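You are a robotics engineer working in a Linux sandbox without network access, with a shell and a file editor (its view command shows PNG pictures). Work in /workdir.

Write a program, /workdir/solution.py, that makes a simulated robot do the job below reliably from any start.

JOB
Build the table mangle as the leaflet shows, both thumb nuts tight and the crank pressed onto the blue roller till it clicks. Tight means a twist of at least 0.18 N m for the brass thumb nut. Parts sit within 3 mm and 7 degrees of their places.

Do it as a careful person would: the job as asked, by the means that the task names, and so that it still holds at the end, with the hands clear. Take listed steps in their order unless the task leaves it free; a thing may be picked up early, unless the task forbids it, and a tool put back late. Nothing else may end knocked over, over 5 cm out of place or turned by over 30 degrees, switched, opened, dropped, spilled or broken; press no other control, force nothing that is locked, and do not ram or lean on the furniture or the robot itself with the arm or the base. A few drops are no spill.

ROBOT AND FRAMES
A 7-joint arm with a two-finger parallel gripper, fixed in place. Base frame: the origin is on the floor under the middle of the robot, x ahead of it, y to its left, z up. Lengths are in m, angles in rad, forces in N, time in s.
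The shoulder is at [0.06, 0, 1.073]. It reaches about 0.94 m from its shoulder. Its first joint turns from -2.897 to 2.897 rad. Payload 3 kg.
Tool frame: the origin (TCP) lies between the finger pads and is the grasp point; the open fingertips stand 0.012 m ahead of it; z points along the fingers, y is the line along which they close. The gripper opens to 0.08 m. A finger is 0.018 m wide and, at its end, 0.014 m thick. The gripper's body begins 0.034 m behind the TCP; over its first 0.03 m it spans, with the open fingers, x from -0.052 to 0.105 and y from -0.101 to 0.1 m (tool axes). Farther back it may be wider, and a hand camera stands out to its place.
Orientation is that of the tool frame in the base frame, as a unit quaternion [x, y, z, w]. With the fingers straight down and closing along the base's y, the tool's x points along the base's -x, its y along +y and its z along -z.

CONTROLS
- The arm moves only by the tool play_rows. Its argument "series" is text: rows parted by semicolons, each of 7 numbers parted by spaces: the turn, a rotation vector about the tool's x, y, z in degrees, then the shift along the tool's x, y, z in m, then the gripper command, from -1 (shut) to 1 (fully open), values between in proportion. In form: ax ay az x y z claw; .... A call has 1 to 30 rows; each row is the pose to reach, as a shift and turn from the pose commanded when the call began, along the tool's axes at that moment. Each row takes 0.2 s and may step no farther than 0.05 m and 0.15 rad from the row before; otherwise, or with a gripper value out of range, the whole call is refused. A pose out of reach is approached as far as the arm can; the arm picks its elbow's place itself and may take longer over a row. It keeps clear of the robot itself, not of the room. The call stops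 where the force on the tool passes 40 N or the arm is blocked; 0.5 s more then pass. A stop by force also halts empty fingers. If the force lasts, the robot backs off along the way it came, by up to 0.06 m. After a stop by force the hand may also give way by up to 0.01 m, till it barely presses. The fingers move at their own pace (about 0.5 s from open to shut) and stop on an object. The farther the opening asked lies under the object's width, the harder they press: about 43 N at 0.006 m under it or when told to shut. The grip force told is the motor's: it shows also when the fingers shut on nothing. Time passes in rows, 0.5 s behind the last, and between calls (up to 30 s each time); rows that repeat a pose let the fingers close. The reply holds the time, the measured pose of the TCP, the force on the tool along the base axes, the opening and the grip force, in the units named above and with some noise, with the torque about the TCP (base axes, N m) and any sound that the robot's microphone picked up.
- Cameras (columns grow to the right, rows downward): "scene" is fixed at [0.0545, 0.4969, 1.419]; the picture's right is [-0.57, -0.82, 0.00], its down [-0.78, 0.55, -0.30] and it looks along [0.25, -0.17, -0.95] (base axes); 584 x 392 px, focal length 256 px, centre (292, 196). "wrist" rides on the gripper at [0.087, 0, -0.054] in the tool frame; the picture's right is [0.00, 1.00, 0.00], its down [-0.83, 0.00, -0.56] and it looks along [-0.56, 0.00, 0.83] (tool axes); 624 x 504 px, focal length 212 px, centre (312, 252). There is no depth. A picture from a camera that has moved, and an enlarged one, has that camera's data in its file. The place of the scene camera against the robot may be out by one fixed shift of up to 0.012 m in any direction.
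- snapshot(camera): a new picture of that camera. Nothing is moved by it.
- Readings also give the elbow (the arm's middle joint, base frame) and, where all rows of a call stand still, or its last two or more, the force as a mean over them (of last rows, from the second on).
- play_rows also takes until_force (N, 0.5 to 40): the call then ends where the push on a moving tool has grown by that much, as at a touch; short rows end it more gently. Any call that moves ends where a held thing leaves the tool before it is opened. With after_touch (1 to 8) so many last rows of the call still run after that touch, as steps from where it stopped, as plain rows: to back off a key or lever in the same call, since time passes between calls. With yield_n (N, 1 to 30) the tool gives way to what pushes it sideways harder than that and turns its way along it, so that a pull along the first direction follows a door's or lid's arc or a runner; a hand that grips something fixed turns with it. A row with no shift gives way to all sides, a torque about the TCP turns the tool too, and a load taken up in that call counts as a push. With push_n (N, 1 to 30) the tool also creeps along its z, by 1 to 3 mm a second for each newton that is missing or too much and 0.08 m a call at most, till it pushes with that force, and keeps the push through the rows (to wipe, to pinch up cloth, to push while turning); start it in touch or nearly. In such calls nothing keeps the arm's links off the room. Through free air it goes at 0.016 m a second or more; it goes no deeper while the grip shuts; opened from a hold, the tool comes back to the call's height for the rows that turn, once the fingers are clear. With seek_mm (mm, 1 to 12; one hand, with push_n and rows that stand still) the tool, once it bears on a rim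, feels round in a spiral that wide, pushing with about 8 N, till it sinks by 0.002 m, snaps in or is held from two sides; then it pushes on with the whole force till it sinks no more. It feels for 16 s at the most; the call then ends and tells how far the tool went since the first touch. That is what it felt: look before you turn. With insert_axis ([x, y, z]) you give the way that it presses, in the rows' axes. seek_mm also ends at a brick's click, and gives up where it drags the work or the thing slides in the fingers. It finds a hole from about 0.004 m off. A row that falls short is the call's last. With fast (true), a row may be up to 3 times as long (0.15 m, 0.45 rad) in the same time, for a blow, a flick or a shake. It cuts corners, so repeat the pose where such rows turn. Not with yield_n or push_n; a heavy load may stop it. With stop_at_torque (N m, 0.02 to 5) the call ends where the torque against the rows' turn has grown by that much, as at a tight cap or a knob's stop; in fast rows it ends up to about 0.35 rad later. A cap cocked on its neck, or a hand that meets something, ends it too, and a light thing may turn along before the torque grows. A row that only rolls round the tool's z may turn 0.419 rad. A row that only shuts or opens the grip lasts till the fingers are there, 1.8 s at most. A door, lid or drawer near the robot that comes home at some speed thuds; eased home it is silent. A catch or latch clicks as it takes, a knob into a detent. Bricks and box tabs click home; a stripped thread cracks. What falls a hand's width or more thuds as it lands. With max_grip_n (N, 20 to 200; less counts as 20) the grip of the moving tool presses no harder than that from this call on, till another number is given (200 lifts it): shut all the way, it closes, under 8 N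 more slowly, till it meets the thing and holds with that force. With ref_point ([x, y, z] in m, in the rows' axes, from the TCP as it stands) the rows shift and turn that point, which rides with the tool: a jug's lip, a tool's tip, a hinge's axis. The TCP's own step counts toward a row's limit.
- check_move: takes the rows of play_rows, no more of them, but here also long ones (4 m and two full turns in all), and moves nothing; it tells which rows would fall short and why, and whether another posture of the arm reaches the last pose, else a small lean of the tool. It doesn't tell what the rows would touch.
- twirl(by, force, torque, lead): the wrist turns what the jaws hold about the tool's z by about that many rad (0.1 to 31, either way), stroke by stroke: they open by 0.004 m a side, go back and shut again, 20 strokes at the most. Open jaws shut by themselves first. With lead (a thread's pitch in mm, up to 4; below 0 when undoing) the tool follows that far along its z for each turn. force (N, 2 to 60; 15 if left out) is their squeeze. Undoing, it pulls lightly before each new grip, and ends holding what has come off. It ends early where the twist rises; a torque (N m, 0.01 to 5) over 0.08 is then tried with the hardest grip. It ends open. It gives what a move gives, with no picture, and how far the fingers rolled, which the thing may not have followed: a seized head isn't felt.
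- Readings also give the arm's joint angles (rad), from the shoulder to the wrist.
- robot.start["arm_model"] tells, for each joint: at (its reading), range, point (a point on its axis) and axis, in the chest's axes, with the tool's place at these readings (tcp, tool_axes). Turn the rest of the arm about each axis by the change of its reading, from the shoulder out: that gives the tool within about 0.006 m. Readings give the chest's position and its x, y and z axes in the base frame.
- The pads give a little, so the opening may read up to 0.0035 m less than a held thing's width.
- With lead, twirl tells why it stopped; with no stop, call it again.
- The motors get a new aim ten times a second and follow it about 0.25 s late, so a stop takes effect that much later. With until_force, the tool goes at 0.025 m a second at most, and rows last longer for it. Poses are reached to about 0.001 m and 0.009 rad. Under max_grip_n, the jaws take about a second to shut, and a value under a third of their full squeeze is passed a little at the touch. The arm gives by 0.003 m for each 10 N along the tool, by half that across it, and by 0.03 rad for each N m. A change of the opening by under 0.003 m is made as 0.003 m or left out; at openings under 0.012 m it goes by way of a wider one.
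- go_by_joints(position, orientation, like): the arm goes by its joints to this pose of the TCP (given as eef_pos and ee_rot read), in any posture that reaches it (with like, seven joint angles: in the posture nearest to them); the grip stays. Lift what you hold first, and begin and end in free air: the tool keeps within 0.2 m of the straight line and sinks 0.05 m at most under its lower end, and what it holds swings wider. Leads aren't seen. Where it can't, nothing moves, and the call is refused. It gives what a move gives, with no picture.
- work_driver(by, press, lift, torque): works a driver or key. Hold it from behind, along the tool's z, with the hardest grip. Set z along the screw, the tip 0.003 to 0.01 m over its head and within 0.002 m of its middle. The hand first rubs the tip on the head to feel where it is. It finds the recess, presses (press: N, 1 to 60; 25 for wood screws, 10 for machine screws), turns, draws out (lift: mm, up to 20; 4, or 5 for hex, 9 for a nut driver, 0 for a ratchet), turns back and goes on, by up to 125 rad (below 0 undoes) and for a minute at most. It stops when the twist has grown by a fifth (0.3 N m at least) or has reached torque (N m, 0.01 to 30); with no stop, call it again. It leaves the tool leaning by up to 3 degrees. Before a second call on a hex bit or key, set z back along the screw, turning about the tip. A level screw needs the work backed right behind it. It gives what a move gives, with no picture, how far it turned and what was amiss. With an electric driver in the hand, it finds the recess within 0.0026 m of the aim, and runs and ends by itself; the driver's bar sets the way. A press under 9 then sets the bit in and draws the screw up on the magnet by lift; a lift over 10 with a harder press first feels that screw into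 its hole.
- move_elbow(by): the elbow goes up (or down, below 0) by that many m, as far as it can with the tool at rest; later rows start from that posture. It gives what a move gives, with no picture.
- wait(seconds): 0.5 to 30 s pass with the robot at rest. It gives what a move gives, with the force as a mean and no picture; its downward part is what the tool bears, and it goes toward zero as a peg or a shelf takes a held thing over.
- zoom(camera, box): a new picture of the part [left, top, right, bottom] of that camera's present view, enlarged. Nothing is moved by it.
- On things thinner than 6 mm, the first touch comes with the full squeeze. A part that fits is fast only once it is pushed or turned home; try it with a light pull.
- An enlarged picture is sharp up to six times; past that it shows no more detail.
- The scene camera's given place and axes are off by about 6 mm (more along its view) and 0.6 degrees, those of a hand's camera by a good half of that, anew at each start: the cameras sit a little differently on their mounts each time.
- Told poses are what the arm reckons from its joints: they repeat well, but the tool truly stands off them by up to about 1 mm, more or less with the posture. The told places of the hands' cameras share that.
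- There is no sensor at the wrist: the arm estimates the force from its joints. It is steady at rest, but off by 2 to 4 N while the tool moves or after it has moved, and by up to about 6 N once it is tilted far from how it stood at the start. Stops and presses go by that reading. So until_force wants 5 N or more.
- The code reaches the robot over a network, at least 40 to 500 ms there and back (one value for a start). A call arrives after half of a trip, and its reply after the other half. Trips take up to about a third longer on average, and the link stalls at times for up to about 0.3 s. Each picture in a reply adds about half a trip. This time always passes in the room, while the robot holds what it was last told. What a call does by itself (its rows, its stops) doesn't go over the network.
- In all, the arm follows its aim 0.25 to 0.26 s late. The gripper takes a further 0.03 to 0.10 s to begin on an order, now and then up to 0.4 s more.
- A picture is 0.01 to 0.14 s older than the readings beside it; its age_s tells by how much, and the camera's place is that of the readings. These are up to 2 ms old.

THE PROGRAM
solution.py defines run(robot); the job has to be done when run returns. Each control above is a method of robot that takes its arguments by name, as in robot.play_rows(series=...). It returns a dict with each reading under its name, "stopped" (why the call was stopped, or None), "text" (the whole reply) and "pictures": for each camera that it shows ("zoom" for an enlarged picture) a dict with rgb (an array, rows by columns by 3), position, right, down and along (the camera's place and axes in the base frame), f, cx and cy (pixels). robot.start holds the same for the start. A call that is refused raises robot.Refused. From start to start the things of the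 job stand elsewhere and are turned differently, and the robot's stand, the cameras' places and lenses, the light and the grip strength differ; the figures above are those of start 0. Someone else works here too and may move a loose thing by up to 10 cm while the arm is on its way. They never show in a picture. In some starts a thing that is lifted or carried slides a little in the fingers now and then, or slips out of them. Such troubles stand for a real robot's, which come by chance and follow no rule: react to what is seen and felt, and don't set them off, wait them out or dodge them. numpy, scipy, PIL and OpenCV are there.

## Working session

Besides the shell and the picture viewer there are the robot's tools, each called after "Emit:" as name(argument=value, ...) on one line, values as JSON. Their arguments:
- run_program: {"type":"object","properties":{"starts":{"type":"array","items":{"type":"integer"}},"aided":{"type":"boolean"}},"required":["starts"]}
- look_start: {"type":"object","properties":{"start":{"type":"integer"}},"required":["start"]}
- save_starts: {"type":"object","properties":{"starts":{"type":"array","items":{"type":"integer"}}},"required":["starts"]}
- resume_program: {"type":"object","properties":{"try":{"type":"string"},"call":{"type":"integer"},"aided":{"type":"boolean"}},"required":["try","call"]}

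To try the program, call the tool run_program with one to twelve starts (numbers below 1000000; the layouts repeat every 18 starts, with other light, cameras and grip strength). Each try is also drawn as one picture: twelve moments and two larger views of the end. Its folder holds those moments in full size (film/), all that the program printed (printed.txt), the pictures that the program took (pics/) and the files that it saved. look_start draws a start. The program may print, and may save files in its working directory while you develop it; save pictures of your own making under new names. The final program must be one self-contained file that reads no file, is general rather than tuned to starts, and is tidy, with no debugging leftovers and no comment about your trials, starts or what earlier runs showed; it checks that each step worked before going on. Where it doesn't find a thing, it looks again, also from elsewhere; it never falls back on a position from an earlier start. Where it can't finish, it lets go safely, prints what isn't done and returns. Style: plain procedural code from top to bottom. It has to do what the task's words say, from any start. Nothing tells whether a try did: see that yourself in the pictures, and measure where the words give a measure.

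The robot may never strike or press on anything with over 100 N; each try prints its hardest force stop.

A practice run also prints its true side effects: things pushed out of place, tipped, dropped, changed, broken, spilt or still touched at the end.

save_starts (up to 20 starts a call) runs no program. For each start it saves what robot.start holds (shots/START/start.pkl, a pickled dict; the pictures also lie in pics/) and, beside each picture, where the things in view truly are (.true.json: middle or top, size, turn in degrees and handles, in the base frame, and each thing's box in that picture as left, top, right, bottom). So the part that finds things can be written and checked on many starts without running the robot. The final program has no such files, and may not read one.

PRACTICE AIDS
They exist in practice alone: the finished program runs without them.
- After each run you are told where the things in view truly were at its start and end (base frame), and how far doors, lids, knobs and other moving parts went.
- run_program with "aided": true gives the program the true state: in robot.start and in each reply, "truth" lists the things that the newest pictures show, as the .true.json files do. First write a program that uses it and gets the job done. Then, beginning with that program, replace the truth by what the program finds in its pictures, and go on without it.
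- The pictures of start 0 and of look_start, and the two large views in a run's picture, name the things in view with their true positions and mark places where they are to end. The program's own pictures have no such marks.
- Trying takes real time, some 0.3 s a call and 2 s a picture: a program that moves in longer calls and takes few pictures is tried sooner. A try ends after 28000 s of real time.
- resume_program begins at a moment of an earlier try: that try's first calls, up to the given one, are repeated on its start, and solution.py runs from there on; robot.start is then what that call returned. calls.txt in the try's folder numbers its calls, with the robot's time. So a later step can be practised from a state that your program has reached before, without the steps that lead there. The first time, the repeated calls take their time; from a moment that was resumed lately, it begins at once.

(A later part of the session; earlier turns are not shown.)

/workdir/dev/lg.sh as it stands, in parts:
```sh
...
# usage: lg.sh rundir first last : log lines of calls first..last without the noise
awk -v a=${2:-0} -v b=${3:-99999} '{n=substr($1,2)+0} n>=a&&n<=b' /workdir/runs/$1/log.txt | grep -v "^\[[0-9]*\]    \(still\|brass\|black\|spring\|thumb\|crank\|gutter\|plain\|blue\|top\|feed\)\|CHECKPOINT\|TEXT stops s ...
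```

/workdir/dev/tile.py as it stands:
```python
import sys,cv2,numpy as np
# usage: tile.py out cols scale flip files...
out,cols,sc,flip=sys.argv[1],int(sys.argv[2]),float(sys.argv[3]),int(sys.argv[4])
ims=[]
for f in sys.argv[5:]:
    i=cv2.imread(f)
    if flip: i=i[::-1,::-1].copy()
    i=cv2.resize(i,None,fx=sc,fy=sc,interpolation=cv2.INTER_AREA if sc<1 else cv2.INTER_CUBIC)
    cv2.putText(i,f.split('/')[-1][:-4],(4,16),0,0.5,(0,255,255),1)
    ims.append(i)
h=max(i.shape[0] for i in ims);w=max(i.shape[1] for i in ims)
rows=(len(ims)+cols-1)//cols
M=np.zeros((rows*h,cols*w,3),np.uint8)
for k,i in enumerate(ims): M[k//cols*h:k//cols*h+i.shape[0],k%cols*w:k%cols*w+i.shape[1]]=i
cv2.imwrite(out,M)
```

```bash
cd /workdir && for d in runs/04[129]_start* runs/05[013]_start*; do echo "$d $(awk '/===== 13/{f=1} /SITS feed/{if(f){print; exit}} f' $d/log.txt | grep -E "grip feed|feel (2[0-9]|1[0-9])|WENT|TROUBLE|SITS" | sed -E 's/stopped in row [0-9]*: the force on the tool/S/; s/ F \[[^]]*\]//; s/feel //; s/grip feed shelf//; s/ frame \[.*//; s/^\[[0-9]*\] //; s/ +/ /g' | tr '\n' '|' | cut -c1-420)"; done | sed 's/runs\///'
```

```text
041_start108  [65. -0. 29.] [-0.91 0.42 0. ] tilt 62 30|SITS feed shelf 0.96 [-0.1 -0.5 -1. ] 0.6 truth [-0.7 -0.1 0.1] T0|
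041_start109  [-65. 0. 29.] [-0.91 -0.42 0. ] tilt 62 30|SITS feed shelf 0.98 [-0.2 -0.5 -1. ] 0.3 truth [ 0.7 -0.1 0.1] T0|
041_start111  [-65. 0. 29.] [ 0.91 -0.42 0. ] tilt 62 30|29.9 left 0.5 None [ 0.1 0.2 0.5 0. -0. 0. ]|SITS feed shelf 0.97 [ 0.3 0.2 -0.8] 0.2 truth [-0.4 0.6 0.1] T0|
041_start112  [65. -0. 29.] [-0.91 0.42 0. ] tilt 62 30|29.0 left 17.2 S [-0.7 1.1 17.2 0. -0.1 0.3]|17.2 left 17.2 S [-0.4 0.8 17.2 -0.1 -0.2 0.2]|22.2 left 17.2 S [-0.7 0.7 17.2 0. -0.1 0.3]|17.2 left 17.2 S [-0.7 0.6 17.2 -0. -0.1 0.1]|22.2 left -0.1 None [-0. 0.1 -0.1 -0. -0.1 0.1]|WENT IN feed shelf 2 [-0. -1. -0.] tool x [0.2 0.4 0.9]|SITS feed shelf 0.84 [ 0.1 -1.1 -0.9] 1.0 truth [-0.7 -0.1 0.1] T0|
041_start113  [-65. 0. 29.] [-0.91 -0.42 0. ] tilt 62 30|29.8 left 16.5 S [ 0. -0.2 16.5 0.1 0. 0.1]|16.5 left 16.5 S [ 0. -0.1 16.5 0.2 -0.1 0. ]|21.5 left 17.6 S [ 0.1 0.4 17.6 0.2 -0. 0. ]|17.6 left 17.6 S [ 0.1 0.4 17.6 0.2 -0. 0. ]|22.6 left 0.3 None [ 0.2 0.5 0.3 0.1 -0. 0.2]|WENT IN feed shelf 2 [ 0. -1. 0.] tool x [-0.2 0.4 0.9]|SITS feed shelf 0.96 [-0. -0.3 -0.7] 0.4 truth [ 0.3 -0.8 0.1] T0|
041_start115 
041_start117  [65. -0. 29.] [-0.91 0.42 0. ] tilt 62 30|SITS feed shelf 0.97 [ 0.4 -0.4 -0.8] 0.2 truth [ 0.3 -0.1 0.1] T0|
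041_start118  [65. -0. 29.] [-0.91 0.42 0. ] tilt 62 30|SITS feed shelf 0.96 [ 0. -0.2 -0.9] 0.2 truth [-0.4 -0.1 0. ] T0|
041_start120  [65. -0. 29.] [-0.91 0.42 0. ] tilt 62 30|29.6 left 0.3 None [ 0. 0.2 0.3 0.2 0. -0.1]|SITS feed shelf 0.96 [ 0.1 -0.2 -0.6] 0.0 truth [-0.1 0.6 0.1] T0|
041_start121  [65. -0. 29.] [-0.91 0.42 0. ] tilt 62 30|29.4 left 16.9 S [ 0.2 -0.1 16.9 0. -0.3 0.3]|16.9 left 0.5 None [ 0.5 0. 0.5 -0.1 -0.3 0.2]|SITS feed shelf 0.87 [ 0.2 -0.6 -1.1] 1.3 truth [-0.7 -0.1 0.1] T0|
041_start122  [65. 0. 29.] [0.91 0.42 0. ] tilt 62 30|29.6 left 17.3 S [-0.1 -0. 17.3 0. -0. -0.2]|17.3 left 0.2 None [-0.1 0.1 0.2 0. -0. -0.2]|SITS feed shelf 0.97 [ 0. -0.2 -0.6] 0.2 truth [1. 0.6 0.1] T0|
041_start124  [-65. 0. 29.] [-0.91 -0.42 0. ] tilt 62 30|29.2 left 18.2 S [-0.2 0.7 18.2 0.4 -0.2 0.3]|18.2 left 18.1 S [-0.1 0.6 18.1 0.3 -0.2 0.1]|23.1 left 0.9 None [-0.1 0.4 0.9 0.4 0.1 -0. ]|WENT IN feed shelf 1 [ 0. -1. 0.] tool x [-0.2 0.4 0.9]|SITS feed shelf 0.90 [-0.3 -1.3 -0.7] 1.6 truth [-0.7 -0.1 0.1] T0|
042_start115  [65. 0. 29.] [0.91 0.42 0. ] tilt 62 30|29.0 left 20.7 S [ 0.3 0.1 20.7 0. -0.1 0.2]|20.7 left 20.7 S [ 0.4 0. 20.7 0. -0.1 0.2]|25.7 left 20.5 S [-0.1 0.3 20.5 0.1 -0.2 0.1]|20.5 left 20.0 S [ 0.2 -0.1 20. 0.1 -0.2 0.1]|25.0 left 20.6 S [-0.3 0.6 20.6 0.1 0.1 0.3]|20.6 left 20.7 S [-0.4 0.6 20.7 0.1 0.1 0.3]|25.7 left 2.8 S [-0.1 0.1 2.8 0.2 0. -0. ]|WENT IN feed shelf 3 [ 0. -1.8 -0. ] tool x [-0.2 0.4 0.9]|SITS f
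042_start125  [65. -0. 29.] [-0.91 0.42 0. ] tilt 62 30|29.8 left 0.7 S [ 0.2 0.2 0.7 -0. -0.2 -0.2]|SITS feed shelf 0.95 [ 0.2 -0.6 -0.9] 0.3 truth [-0.4 -0.1 0.1] T0|
042_start126  [65. -0. 29.] [-0.91 0.42 0. ] tilt 62 30|TROUBLE the feed shelf has slipped out of the fingers| [65 0 25] [1. 0. 0.] tilt -38 30|20.0 left 0.1 None [ 0.3 0.1 0.1 0. -0. -0.1]| [65. -0. 27.] [-0.98 0.21 0. ] tilt -13 30|29.6 left 0.6 None [-0.7 -0.1 0.6 0. 0. -0.3]|SITS feed shelf 0.95 [-0. -0.6 -0.5] 0.3 truth [-0.6 -0.1 0.1] T0|
042_start127  [-65. 0. 29.] [-0.91 -0.42 0. ] tilt 62 30|SITS feed shelf 0.94 [-0.4 -0.9 -0.3] 1.6 truth [0. 0.6 0.1] T0|
042_start128 
042_start129  [-65. 0. 29.] [ 0.91 -0.42 0. ] tilt 62 30|SITS feed shelf 0.97 [ 0.1 -0.4 -1.1] 0.2 truth [-0.3 0.6 0.1] T0|
042_start130  [65. -0. 29.] [-0.91 0.42 0. ] tilt 62 30|29.0 left 17.6 S [ 0. 0. 17.6 -0.2 0.1 0.2]|17.6 left 17.4 S [ 0. -0.4 17.4 -0.1 0.2 0.2]|22.4 left 17.8 S [-0.4 -0.1 17.8 -0.2 0. 0.3]|17.8 left 17.7 S [-0.3 -0.3 17.7 -0.2 0.1 0.2]|22.7 left 0.6 None [0.2 0. 0.6 0.1 0.1 0. ]|WENT IN feed shelf 2 [-0. -1. 0.] tool x [0.2 0.4 0.9]|SITS feed shelf 0.85 [-0.3 -1.4 -1.1] 1.0 truth [-0. -0.8 0.1] T0|
042_start131  [-65. 0. 29.] [-0.91 -0.42 0. ] tilt 62 30|29.3 left 16.8 S [-0.2 -0.5 16.8 -0.2 -0.1 0.3]|16.8 left 16.6 S [-0.5 -0.4 16.6 0. -0.1 0.3]|21.6 left 18.1 S [-0.1 0.2 18.1 0.3 0.2 0.4]|18.1 left 18.0 S [ 0.1 0.3 18. 0.3 0.2 0.4]|23.0 left 0.2 None [-0.1 0.3 0.2 -0.1 0.3 0.3]|WENT IN feed shelf 2 [ 0. -1. 0.] tool x [-0.2 0.4 0.9]|SITS feed shelf 0.96 [ 0.3 -1. -1.3] 1.6 truth [ 0.3 -0.8 0.1] T0|
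042_start132  [65. -0. 27.] [-0.98 0.21 0. ] tilt 62 30|TROUBLE the hand has no room to put the feed shelf in as it holds it|TROUBLE the hand has no room to put the feed shelf in as it holds it|20.0 left 13.4 S [ 0.5 1.4 13.4 -0.1 0.3 0.2]|13.4 left 9.7 S [0.9 0.9 9.7 0.2 0.5 0.2]| [65. -0. 26.] [-1. 0. 0.] tilt -21 24|SITS feed shelf 0.89 [-0.2 -0.9 -1.5] 0.9 truth [-0.7 -0.1 0. ] T0|
042_start133 
042_start134  [65. -0. 29.] [-0.91 0.42 0. ] tilt 61 30|29.5 left 1.9 None [ 0.1 0.4 1.9 0. -0.2 0. ]|SITS feed shelf 0.95 [ 0.5 -0.5 -0.8] 0.4 truth [-0.7 -0.1 0. ] T0|
042_start135  [-65. 0. 29.] [ 0.91 -0.42 0. ] tilt 62 30|29.6 left 0.4 None [ 0.1 -0.1 0.4 0.1 0.1 0.1]|SITS feed shelf 0.98 [ 0.2 0.1 -0.8] 0.3 truth [0.3 1.3 0. ] T0|
049_start10  [65. -0. 29.] [-0.91 0.42 0. ] tilt 62 30|29.7 left 0.8 None [ 0. 0.2 0.8 -0.2 0. 0.2]|SITS feed shelf 0.96 [-0.3 -0.3 -0.5] 0.3 truth [-0.7 0.6 0. ] T0|
049_start1003  [65. -0. 29.] [-0.91 0.42 0. ] tilt 62 30|29.7 left 0.0 None [-0.5 0.2 0. -0.1 -0.2 0.3]|SITS feed shelf 0.89 [-0. -0.1 -1.9] 0.9 truth [-0.6 -0.1 0.1] T0|
049_start1013  [-65. 0. 29.] [-0.91 -0.42 0. ] tilt 61 30|SITS feed shelf 0.94 [-0.5 -0.9 -1. ] 1.4 truth [-1.2 0.6 0.1] T0|
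049_start1034  [65. -0. 29.] [-0.91 0.42 0. ] tilt 62 30|17.2 left 16.9 S [-0. 0.2 16.9 0.1 0.2 -0.2]|21.9 left 0.3 None [0.2 0.3 0.3 0.1 0.1 0. ]|WENT IN feed shelf 1 [ 0. -1. 0.] tool x [0.2 0.4 0.9]|SITS feed shelf 0.95 [ 0.2 -0.9 -0.9] 0.3 truth [-0.8 -0.1 0.1] T0|
049_start1036  [65. -0. 29.] [-0.91 0.42 0. ] tilt 61 30|29.4 left 0.6 None [ 0.4 0.5 0.6 0.1 -0. 0.1]|SITS feed shelf 0.96 [ 0.4 -0.8 -0.8] 0.3 truth [ 0.7 -0.8 0.1] T0|
049_start1043  [65. -0. 29.] [-0.91 0.42 0. ] tilt 62 30|29.6 left 0.5 None [ 0.2 -0.3 0.5 0.1 0.1 -0. ]|SITS feed shelf 0.96 [ 0.2 -0.3 -0.7] 0.2 truth [ 1. -0.1 0. ] T0|
049_start1048 
049_start1065  [-65. 0. 29.] [ 0.91 -0.42 0. ] tilt 62 30|29.8 left 0.3 None [-0.2 -0.2 0.3 0.1 0.2 0.1]|SITS feed shelf 0.97 [ 0.5 -0.7 -1. ] 0.4 truth [-0.4 -0.8 0.1] T0|
049_start1076  [65. 0. 29.] [0.91 0.42 0. ] tilt 62 30|29.7 left 0.6 None [ 0. -0.1 0.6 -0.1 0.1 0. ]|SITS feed shelf 0.96 [-0.2 0.1 -1.1] 0.4 truth [ 0.3 -0.2 0.1] T0|
049_start1078  [-65. 0. 29.] [-0.91 -0.42 0. ] tilt 62 30|SITS feed shelf 0.97 [-0.2 -0.4 -0.9] 0.5 truth [-0. -0.9 0.1] T0|
049_start133  [-65. 0. 27.] [ 0.98 -0.21 0. ] tilt 62 30|11.9 left 4.9 S [-1. -0. 4.9 0.2 -0.8 -0.1]|WENT IN feed shelf 2 [0. 1. 0.] tool x [0.1 0.5 0.9]|SITS feed shelf 0.43 [-0.5 0.6 6.2] 1.5 truth [-2.3 2.9 12.1] T5|
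049_start5  [-65. 0. 29.] [-0.91 -0.42 0. ] tilt 61 30|SITS feed shelf 0.89 [-0.4 -0.8 -0.7] 1.3 truth [-0.5 -0.1 0.1] T0|
050_start133 SITS feed shelf 0.94 [-2. 2.5 11.5] 5.8 truth [-2.3 3.4 12.1] T5|
051_start136  [65. -0. 29.] [-0.91 0.42 0. ] tilt 62 30|29.9 left 0.4 None [-0.6 0. 0.4 0.3 0. 0.1]|SITS feed shelf 0.89 [ 0.2 -0.2 -1.5] 1.0 truth [0. 0.4 0. ] T0|
051_start137  [65. 0. 29.] [0.91 0.42 0. ] tilt 62 30|29.3 left -0.0 None [-0.2 0.1 -0. -0.1 0.2 -0.2]|SITS feed shelf 0.96 [-0.5 0.1 -0.6] 0.1 truth [-1.2 1.1 0.1] T0|
051_start138 
051_start139  [65. -0. 29.] [-0.91 0.42 0. ] tilt 62 30|SITS feed shelf 0.87 [ 0.1 -0.1 -1. ] 1.3 truth [0.1 1.1 0.1] T0|
051_start140  [65. 0. 29.] [0.91 0.42 0. ] tilt 62 30|SITS feed shelf 0.96 [ 0.4 0.5 -0.8] 0.3 truth [0.3 0.4 0.1] T0|
051_start141  [-65. 0. 29.] [-0.91 -0.42 0. ] tilt 58 30|29.3 left 0.5 None [-0. -0.2 0.5 -0. 0.1 0.1]|SITS feed shelf 0.96 [ 0. -0.3 -0.6] 0.2 truth [ 0. -0.3 0.1] T0|
051_start142  [-65. 0. 29.] [-0.91 -0.42 0. ] tilt 62 30|29.5 left -0.3 None [ 0.1 0. -0.3 -0.1 -0.2 0.1]|SITS feed shelf 0.97 [ 0.1 0.2 -0.7] 0.5 truth [-0. 1.1 0.1] T0|
051_start143  [-65. 0. 29.] [-0.91 -0.42 0. ] tilt 62 30|TROUBLE the feed shelf has slipped out of the fingers| [65 0 25] [1. 0. 0.] tilt 0 30|20.0 left 0.4 None [-0.7 -0.5 0.4 0.2 0.1 0.1]| [65. -0. 27.] [-0.98 0.21 0. ] tilt -12 30|TROUBLE the feed shelf keeps sliding in the fingers|TROUBLE the feed shelf does not lie in the hand as it should|20.0 left 11.3 S [-0.7 -0.3 11.3 0.2 -0.8 0. ]|11.3 left 11.0 S [-0.7 -0.5 11. -0. -1.
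051_start144  [65. -0. 29.] [-0.91 0.42 0. ] tilt 62 30|29.6 left 0.1 None [-0.2 0.2 0.1 0.1 -0.2 -0. ]|SITS feed shelf 0.86 [ 0.1 -0.4 -1.4] 1.1 truth [-0. 1.1 0. ] T0|
051_start145  [-65. 0. 29.] [-0.91 -0.42 0. ] tilt 62 30|SITS feed shelf 0.97 [-0.4 -0.3 -0.9] 0.3 truth [-0.7 0.4 0.1] T0|
051_start146  [65. 0. 29.] [0.91 0.42 0. ] tilt 62 30|SITS feed shelf 0.97 [-0.1 0.2 -0.9] 0.4 truth [-0.9 0.5 0. ] T0|
051_start147  [-65. 0. 29.] [ 0.91 -0.42 0. ] tilt 62 30|SITS feed shelf 0.95 [-0.2 0.1 -1.4] 0.3 truth [-0.3 1.1 0.1] T0|
053_start148  [65. -0. 29.] [-0.91 0.42 0. ] tilt 62 30|SITS feed shelf 0.84 [-0.2 -0.6 -1. ] 1.0 truth [0.7 0.4 0.1] T0|
053_start149  [-65. 0. 29.] [-0.91 -0.42 0. ] tilt 62 30|29.3 left 16.2 S [-0.4 -0.1 16.2 -0.1 0.1 -0.1]|16.2 left 0.1 None [-0.5 0. 0.1 -0.1 0.1 -0.1]|SITS feed shelf 0.99 [-0. 0.3 -0.8] 0.5 truth [-0.5 0.4 0.1] T0|
053_start150  [65. -0. 27.] [-0.98 0.21 0. ] tilt 62 30|29.8 left 5.6 S [-2.6 -1. 5.6 -0.1 -2.1 -0.2]|23.0 left 18.0 S [-0.1 -0. 18. -0. -0.1 0.2]|18.0 left 18.0 S [-0. 0.2 18. -0. -0.1 0.2]|23.0 left 17.0 S [-0.9 0.4 17. -0. -0.1 0.2]|17.0 left 15.9 S [-0.8 -0.4 15.9 -0.2 -0. 0.1]|23.0 left 17.9 S [-0. 0.1 17.9 0.1 -0.1 0. ]|17.9 left 17.9 S [ 0.1 -0.3 17.9 -0. -0.1 0.2]|23.0 left 17.7 S [-0.1 -0.5 17.7 -0.1 -0.2 0.2]|17.7 left 
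053_start151 
053_start152  [65. -0. 29.] [-0.91 0.42 0. ] tilt 62 30|29.1 left 17.4 S [ 0.1 0.3 17.4 0.2 -0. 0.1]|17.4 left 0.3 None [ 0.3 -0. 0.3 0.1 -0.1 0.2]|SITS feed shelf 0.97 [ 0.3 0.2 -0.7] 0.3 truth [-0. 1.1 0.1] T0|
053_start153  [-65. 0. 29.] [ 0.91 -0.42 0. ] tilt 62 30|29.5 left 0.7 None [-0.2 -0.2 0.7 -0.2 0.1 0.1]|SITS feed shelf 0.96 [ 0.6 -0.1 -0.8] 0.4 truth [0.4 0.4 0.1] T0|
053_start154  [65. -0. 29.] [-0.91 0.42 0. ] tilt 62 30|SITS feed shelf 0.97 [-0. -0.2 -1. ] 0.3 truth [-0. 0.4 0.1] T0|
053_start155  [65. 0. 29.] [0.91 0.42 0. ] tilt 62 30|29.9 left 0.2 None [-0.2 0.3 0.2 0.2 0.1 -0. ]|SITS feed shelf 0.96 [-0.2 -0.4 -1. ] 0.3 truth [-0.4 0.4 0. ] T0|
053_start156  [65. -0. 29.] [-0.91 0.42 0. ] tilt 61 30|28.9 left -0.2 None [ 0.3 0.3 0.2 -0. 0.1 -0.2]|28.9 left 1.6 None [-0.1 0.8 1.6 0.5 -0.3 0.1]|SITS feed shelf 0.96 [-0.1 0.1 -1.1] 0.3 truth [-0.8 0.4 0.1] T0|
053_start157  [65. -0. 29.] [-0.91 0.42 0. ] tilt 62 30|29.3 left 0.3 None [ 0.2 -0.3 0.3 -0.2 -0.1 0.2]|SITS feed shelf 0.87 [ 0.3 -1. -0.9] 1.1 truth [0.7 0.4 0.1] T0|
053_start158  [65. 0. 29.] [0.91 0.42 0. ] tilt 62 30|29.0 left 0.2 None [-0.4 -0.1 0.2 -0.2 0.3 -0. ]|SITS feed shelf 0.97 [ 0.2 0.3 -1.1] 0.3 truth [-0.5 1.1 0.1] T0|
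053_start159  [-65. 0. 29.] [-0.91 -0.42 0. ] tilt 58 30|27.9 left 1.1 None [ 0.2 -0.5 1.1 -0.2 0.1 0. ]|SITS feed shelf 0.98 [ 0.1 0.1 -0.7] 0.2 truth [-0.7 0.4 0. ] T0|
```

```bash
cd /workdir && python dev/tile.py dev/t.png 3 0.75 0 runs/053_start150/s629.jpg runs/053_start150/s632.jpg runs/053_start150/s633.jpg runs/053_start150/s640.jpg runs/053_start150/s681.jpg runs/053_start150/s686.jpg
```

```text
(no output)
```

View /workdir/dev/t.png

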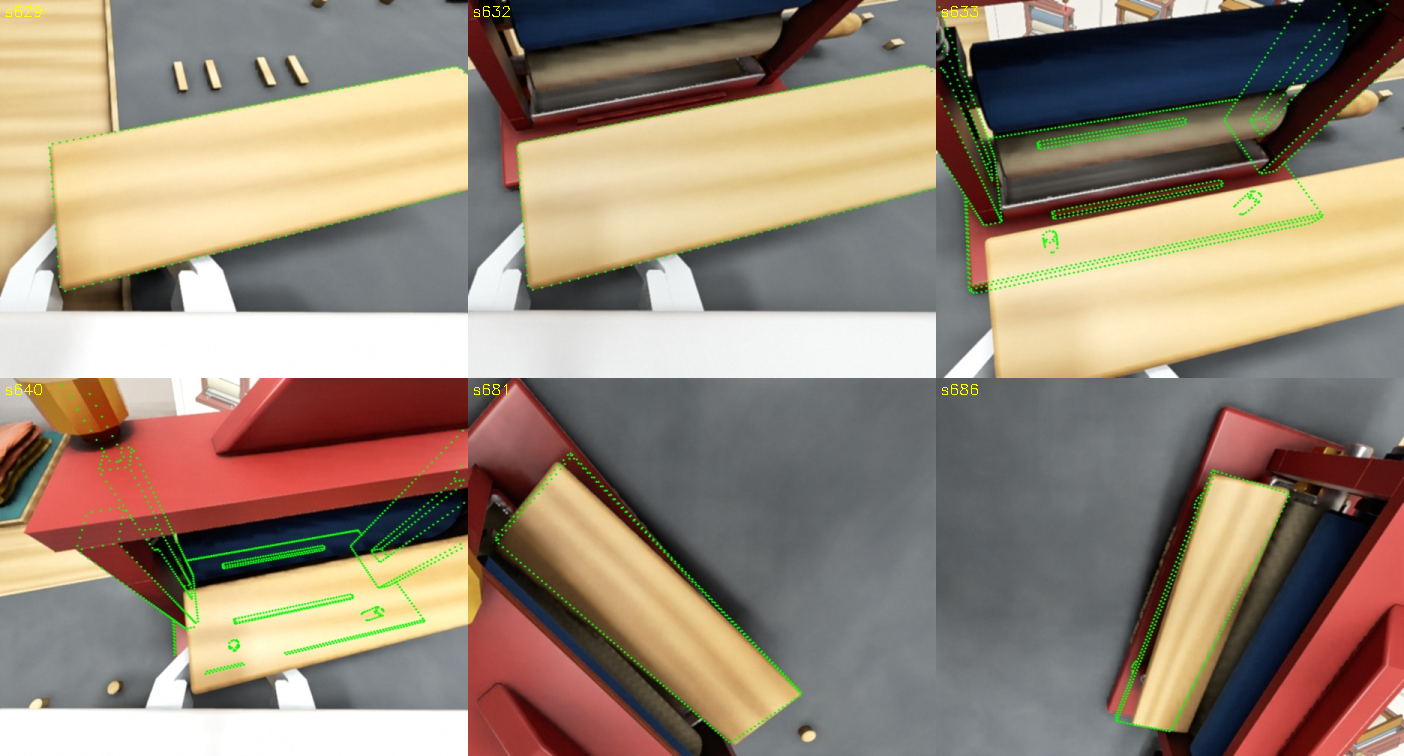

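```bash
cd /workdir && n=$(grep -n TROUBLE runs/053_start148/log.txt | head -1 | cut -d: -f1); sed -n "$((n-14)),$((n+32))p" runs/053_start148/log.txt | grep -v -E "CHECKPOINT|still" | cut -c1-190; echo ------; awk '/===== 12/{f=1} /===== 13/{f=0} f' runs/053_start154/log.txt | grep -v -E "TEXT stopped in row|CHECKP" | sed -E 's/stopped in row [0-9]*: the force on the tool/S/' | cut -c1-170; echo ------; n=$(grep -n "40 N\|over 40\|passed" runs/053_start155/log.txt | head -1 | cut -d: -f1); sed -n "$((n-10)),$((n+8))p" runs/053_start155/log.txt | cut -c1-220
```

```text
[360]    black bearing False e0.96 c1.00 lean 0 True
[360] match black bearing 0.96 [-292. -170.   12.] lean 0 truth black bearing T0 [0.  0.5 0.4]
[364]    feed shelf False e0.94 c1.00 lean 0 True
[364] match feed shelf 0.94 [   9. -209.   27.] lean 0 truth feed shelf T0 [ 0.   0.9 -0.9]
[364] grip black bearing [ 0.  0. 29.] [1. 0. 0.] tilt 10 23
[366] hover fit 0.98 [-0.6 -0.1 -0.1  0.3  0.4  0.3]
[368] feel 30.0 left 0.2 F [ 0.3 -0.7  2.1] None [-0.6 -0.1  0.2  0.3 -0.1 -0.2]
[369] gripped w 7.8 of 9.0 F [-0.3  0.3  3. ] [-0.6  0.2 -0.7  0.1 -0.2 -0.2]
[370] swung 0.91/0.91 [-0.8 -0.2  0.   0.1 -0.   0.2]
[370] in hand 0.91/0.92 w 7.8 [-0.8 -0.   0.   0.1 -0.1 -0.6] [-1.2 -0.1  0.3  0.1 -0.2 -0.4]
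[371] seat room 2.8
[374] swung 0.46/0.91 [ 0.1 -0.2  0.  -2.  -0.1 11.6]
[374] in hand 0.91/0.84 w 8.2 [ 0.1 -0.2  0.  -2.  -0.1 11.6] [-1.   0.8  0.6 -2.5 -0.9  5.7]
[374] seat room -0.7
[374] TROUBLE the hand has no room to put the black bearing in as it holds it
[376] whole frame 0.83 [-0.   0.   0.1  0.  -0.   0. ]
[376] seat room -0.7
[376] TROUBLE the hand has no room to put the black bearing in as it holds it
[376] put down black bearing [-109.98 -151.1    28.22] tilt 10 lean 0
[378]    TEXT stopped in row 5: the force on the tool changed by as much as was asked; the commanded pose now lies on the row's line, as far along as the tool got
[378] feel 20.0 left 0.1 F [0.9 0.6 1.6] stopped in row 5: the force on the tool  [-0.7 -0.3  0.1  0.1  0.1  0.1]
[382] whole frame 0.82 [ 0.1  0.   0.2 -0.  -0.   0. ]
[386] SITS blue roller 0.92 [-0.8 -0.  -0.7] 0.2 truth [-1.8 -0.5 -0. ] T90 frame [-0.2 -0.1 -0.1]
[390]    black bearing False e0.94 c1.00 lean 0 True
[390] match black bearing 0.94 [-111. -151.   12.] lean 0 truth black bearing T0 [-0.5  0.1  0. ]
[394]    feed shelf False e0.94 c1.00 lean 0 True
[394] match feed shelf 0.94 [   9. -209.   27.] lean 0 truth feed shelf T0 [ 0.   1.  -1.1]
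[394] grip black bearing [ 0.  0. 29.] [1. 0. 0.] tilt 10 23
[396] hover fit 0.97 [-0.1 -0.1  0.3 -0.1  0.2  0.1]
[398] feel 30.0 left 0.0 F [ 1.2 -0.5  2.1] None [-0.4 -0.1  0.  -0.2 -0.2 -0.1]
[399] gripped w 7.8 of 9.0 F [ 1.4 -0.3  2.8] [-0.4  0.2  0.  -0.3 -0.  -0.1]
[400] swung 0.89/0.90 [-0.4  0.2 -0.1 -0.5 -0.1  0.8]
[400] in hand 0.89/0.91 w 7.8 [-0.3  0.  -0.1 -0.5 -0.   1.7] [-0.4  0.3 -0.2 -1.1 -0.5  0.7]
[401] seat room 2.9
[403] swung 0.93/0.92 [-0.7 -0.  -0.1 -0.  -1.6 -0. ]
[403] in hand 0.93/0.93 w 7.8 [-0.  0. -0. -0.  0. -0.] [-0.2  0.2 -0.5 -0.4 -1.8 -0.9]
[404] frame here 0.88 [-0.2 -0.2  0.4 -0.  -0.1 -0. ]
[409] feel 50.1 left 0.9 F [ 1.6 -1.3  3.6] None [-0.   0.2  0.9 -0.1  0.2  0. ]
[415] SITS black bearing 0.97 [-0.6  0.6 -0.5] 3.8 truth [-1.   0.9 -0. ] T4 frame [-0.3 -0.   0.2]
[415] ===== 7 spring
[419]    spring False e0.95 c1.00 lean 0 True
[419] match spring 0.95 [-171.  -62.   12.] lean 0 truth spring T0 [-0.9  0.8  0.2]
[423]    feed shelf False e0.95 c1.00 lean 0 True
[423] match feed shelf 0.95 [   9. -209.   27.] lean 0 truth feed shelf T0 [-0.2  0.8 -0.5]
------
[534] ===== 12 crank
[538]    crank False e0.86 c1.00 lean 4 True
[538] match crank 0.86 [ 137. -130.   10.] lean 4 truth crank T89 [0.6 0.2 0.8]
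[538] grip crank [48 58  0] [0. 1. 0.] tilt 0 32.7
[540] hover fit 0.86 [-0.1  0.1  0.4 -0.4 -0.7  0.1]
[542] feel 30.0 left -0.3 F [-1.4  3.  -0.6] None [-0.9 -0.2 -0.3 -0.   0.2 -0.3]
[543] gripped w 17.4 of 18.7 F [-1.3  2.9 -0.4] [-0.7  0.2 -0.3  0.2  0.3 -0.3]
[544] swung 0.64/0.64 [-0.3 -0.1 -0.3 -0.1 -0.1  0.1]
[544] in hand 0.64/0.79 w 17.4 [-0.3 -0.1 -0.3 -0.1 -0.1  0.1] [-0.1  0.  -2.7 -2.4 -0.2 -0. ]
[545] seat room 10.7
[548] swung 0.58/0.64 [0.1 0.  1.3 0.1 1.5 0. ]
[548] in hand 0.64/0.69 w 17.4 [0.1 0.  1.3 0.1 1.5 0. ] [ 0.7  0.   2.2  1.4  1.4 -0. ]
[549] frame shifted 0.40
[549] frame here 0.74 [-1.5 -1.4  0.  -0.  -0.   0. ]
[555] feel 45.0 left 0.2 F [-0.3  0.4 -1. ] None [ 0.2 -0.   0.1  0.1  0.3 -0.2]
[556] frame here 0.88 [-0.7 -1.3 -0.8 -0.   0.   0. ]
[559] feel 28.7 left 11.5 F [-0.1 -0.2 -1.7] S  [11.5 -0.2 -0.3  0.1  0.1 -0.2]
[560] feel 11.5 left 11.4 F [-0.4 -0.4 -1.2] S  [11.4 -0.2 -0.5  0.1 -0.1 -0.1]
[564] feel 16.4 left 10.8 F [ 0.4  1.7 -1.5] S  [10.8 -0.2 -0.1 -0.3 -0.   0.2]
[565] feel 10.8 left 10.6 F [ 1.7  0.3 -1.5] S  [10.6 -0.4  0.2  0.2 -0.1  0.2]
[569] feel 15.6 left 10.2 F [ 1.   0.9 -1.3] S  [10.2  0.2 -0.2  0.1 -0.3  0.3]
[570] feel 10.2 left 9.7 F [ 2.3  2.  -1.7] S  [ 9.7 -0.2 -0.1 -0.2 -0.2  0.6]
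[574] feel 14.7 left 10.2 F [ 1.1 -0.5 -0.8] S  [10.2  0.2 -0.1  0.  -0.2  0. ]
[575] feel 10.2 left 9.7 F [2.2 1.1 0.9] S  [ 9.7 -0.1 -0.3 -0.1 -0.1  0.2]
[579] feel 14.7 left 9.6 F [ 0.7 -0.9 -1.2] S  [ 9.6 -0.3 -0.4  0.1  0.1  0.1]
[580] feel 9.6 left 9.3 F [ 0.  0. -3.] S  [ 9.3  0.1 -0.6 -0.   0.   0.3]
[584] feel 14.3 left 9.2 F [-0.1  1.8 -0.4] S  [ 9.2 -0.6 -0.5 -0.  -0.3  0.2]
[585] feel 9.2 left 8.9 F [ 1.   0.3 -1.9] S  [ 8.9 -0.6 -0.6  0.1  0.1  0.1]
[589] feel 13.9 left 8.4 F [-0.4 -0.5 -1.2] S  [ 8.4 -0.4 -0.3 -0.   0.   0.4]
[590] feel 8.4 left 8.3 F [ 0.5  0.1 -2. ] S  [ 8.3 -0.4  0.2 -0.1 -0.1  0.3]
[591] TROUBLE the crank did not go in
[594] whole frame 0.78 [-0.3 -0.9  0.3  0.  -0.  -0.2]
[594] seat room 11.7
[596] swung 0.42/0.43 [ 0.1 -0.   1.3  0.   1.5 -0. ]
[596] in hand 0.42/0.67 w 17.4 [ 0.   0.   0.  -0.2 -0.1  0.1] [ 3.4  0.1 -0.6  0.6 -0.5 -0.2]
[596] seat room 9.2
[598] swung 0.62/0.55 [ 0.3  0.   2.4 -0.1  2.9  0. ]
[598] in hand 0.62/0.67 w 17.4 [ 0.  0. -0.  0. -0.  0.] [-0.2 -0.  -2.  -1.7 -0.4  0. ]
[599] frame shifted 0.45
[599] frame here 0.75 [-1.5 -1.5 -1.5 -0.   0.  -0. ]
[605] feel 45.0 left -0.6 F [-0.9  0.8 -2. ] None [-0.6 -0.2  0.4  0.2  0.2 -0. ]
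[606] frame here 0.89 [-1.3 -1.5 -0.9 -0.  -0.  -0. ]
[609] feel 29.3 left 12.7 F [ 0.9  0.3 -1.3] S  [12.7  0.3 -0.   0.2 -0.1  0.2]
[610] feel 12.7 left 12.3 F [ 1.1 -0.5 -0.3] S  [12.3  0.3  0.2  0.2 -0.2  0.2]
[615] feel 17.3 left 7.7 F [13.1 -6.8 -2.6] None [ 7.7  2.2  1.5  0.2 -0.6  0.7]
[615] feel 0.0 left 7.7 F [13.1 -6.8 -2.6] None [ 7.7  2.2  1.5  0.2 -0.6  0.7]
[619] feel 12.7 left 10.5 F [ 0.3 -0.6 -0.3] S  [10.5 -0.  -0.3 -0.1 -0.5  0.4]
[620] feel 10.5 left 10.4 F [ 1.6 -0.2 -1.9] S  [10.4 -0.1 -0.2  0.2 -0.3  0.2]
[624] feel 15.4 left 10.3 F [-0.9  0.8 -0.8] S  [10.3 -0.1  0.3  0.1 -0.3  0.2]
[625] feel 10.3 left 9.6 F [ 0.1  0.8 -0.7] S  [ 9.6 -0.3  0.1  0.1 -0.4  0.3]
[629] feel 14.6 left -0.6 F [-1.3  0.8 -2.3] None [-0.6 -0.  -0.8 -0.1  0.1 -0.2]
[629] WENT IN crank 4 [ 0.  0. -1.] tool x [ 1. -0. -0.]
[630] press [166.73  56.3   90.26] [-1.55 -0.45 -3.1 ] 
[631] press [165.6   56.42  90.56] [-0.41 -0.71 -3.6 ] 
[632] press [164.4   56.62  90.76] [-0.07 -0.36 -3.7 ] 
[633]    TEXT heard: snap
[633] press [163.41  56.6   90.56] [ 0.86 -0.55 -3.2 ]  snap
[641] SITS crank 0.50 [ 1.7 -0.1 -0.8] 2.1 truth [  2.4 -25.6 -28. ] T90 frame [-0.5 -1.7  0.4]
------
[385] match spring 0.79 [-332. -299.   -1.] lean 90 truth spring T90 [-0.4 -0.5 -0.6]
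[389]    feed shelf False e0.95 c1.00 lean 0 True
[389] match feed shelf 0.95 [-219. -227.   27.] lean 0 truth feed shelf T0 [-0.8  0.2 -0.9]
[389] grip spring [ 0  0 12] [0. 1. 0.] tilt 46 31.2
[392] hover fit 0.85 [ 0.6  0.4 -0.   0.   0.  -0.2]
[394] feel 30.0 left 0.3 F [-0.4 -0.4  3.1] None [ 0.1  0.7  0.3  0.1 -0.2  0.2]
[395] gripped w 15.8 of 17.2 F [-0.4 -0.9  2.8] [ 0.4 -0.6  0.3 -0.2  0.1  0.2]
[396] swung 0.89/0.89 [-0.4 -0.7  0.2 -0.7 -0.1  0.7]
[396] in hand 0.89/0.89 w 15.8 [-0.4 -0.7  0.2 -0.7 -0.1  0.7] [ 0.6 -0.2 -0.4 -0.3 -8.3  0.2]
[397] put down spring [ -42.26 -242.48   14.19] tilt -32 lean 12
[400]    TEXT stopped in row 5: the force on the tool passed its limit at 40 N (the readings are from after the stop); the commanded pose is now the measured one
[400] feel 20.0 left 1.6 F [-0.8 -1.6  0.5] stopped in row 5: the force on the tool  [ 0.4 -0.7  1.6 -0.  -0.2  0.1]
[406]    spring False e0.72 c1.00 lean 0 True
[406]    spring True e0.80 c1.00 lean 21 True
[406] match spring 0.72 [ -46. -242.   12.] lean 0 truth spring T0 [ 0.5 -0.6 -0.1]
[410]    feed shelf False e0.80 c1.00 lean 0 True
[410] match feed shelf 0.80 [-219. -227.   27.] lean 0 truth feed shelf T0 [-0.9 -0.2 -0.9]
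[410] grip spring [ 0  0 21] [-0.92  0.38  0.  ] tilt 0 31.2
[413] hover fit 0.81 [-0.8 -0.4 -0.  -0.8  0.3  0.4]
```

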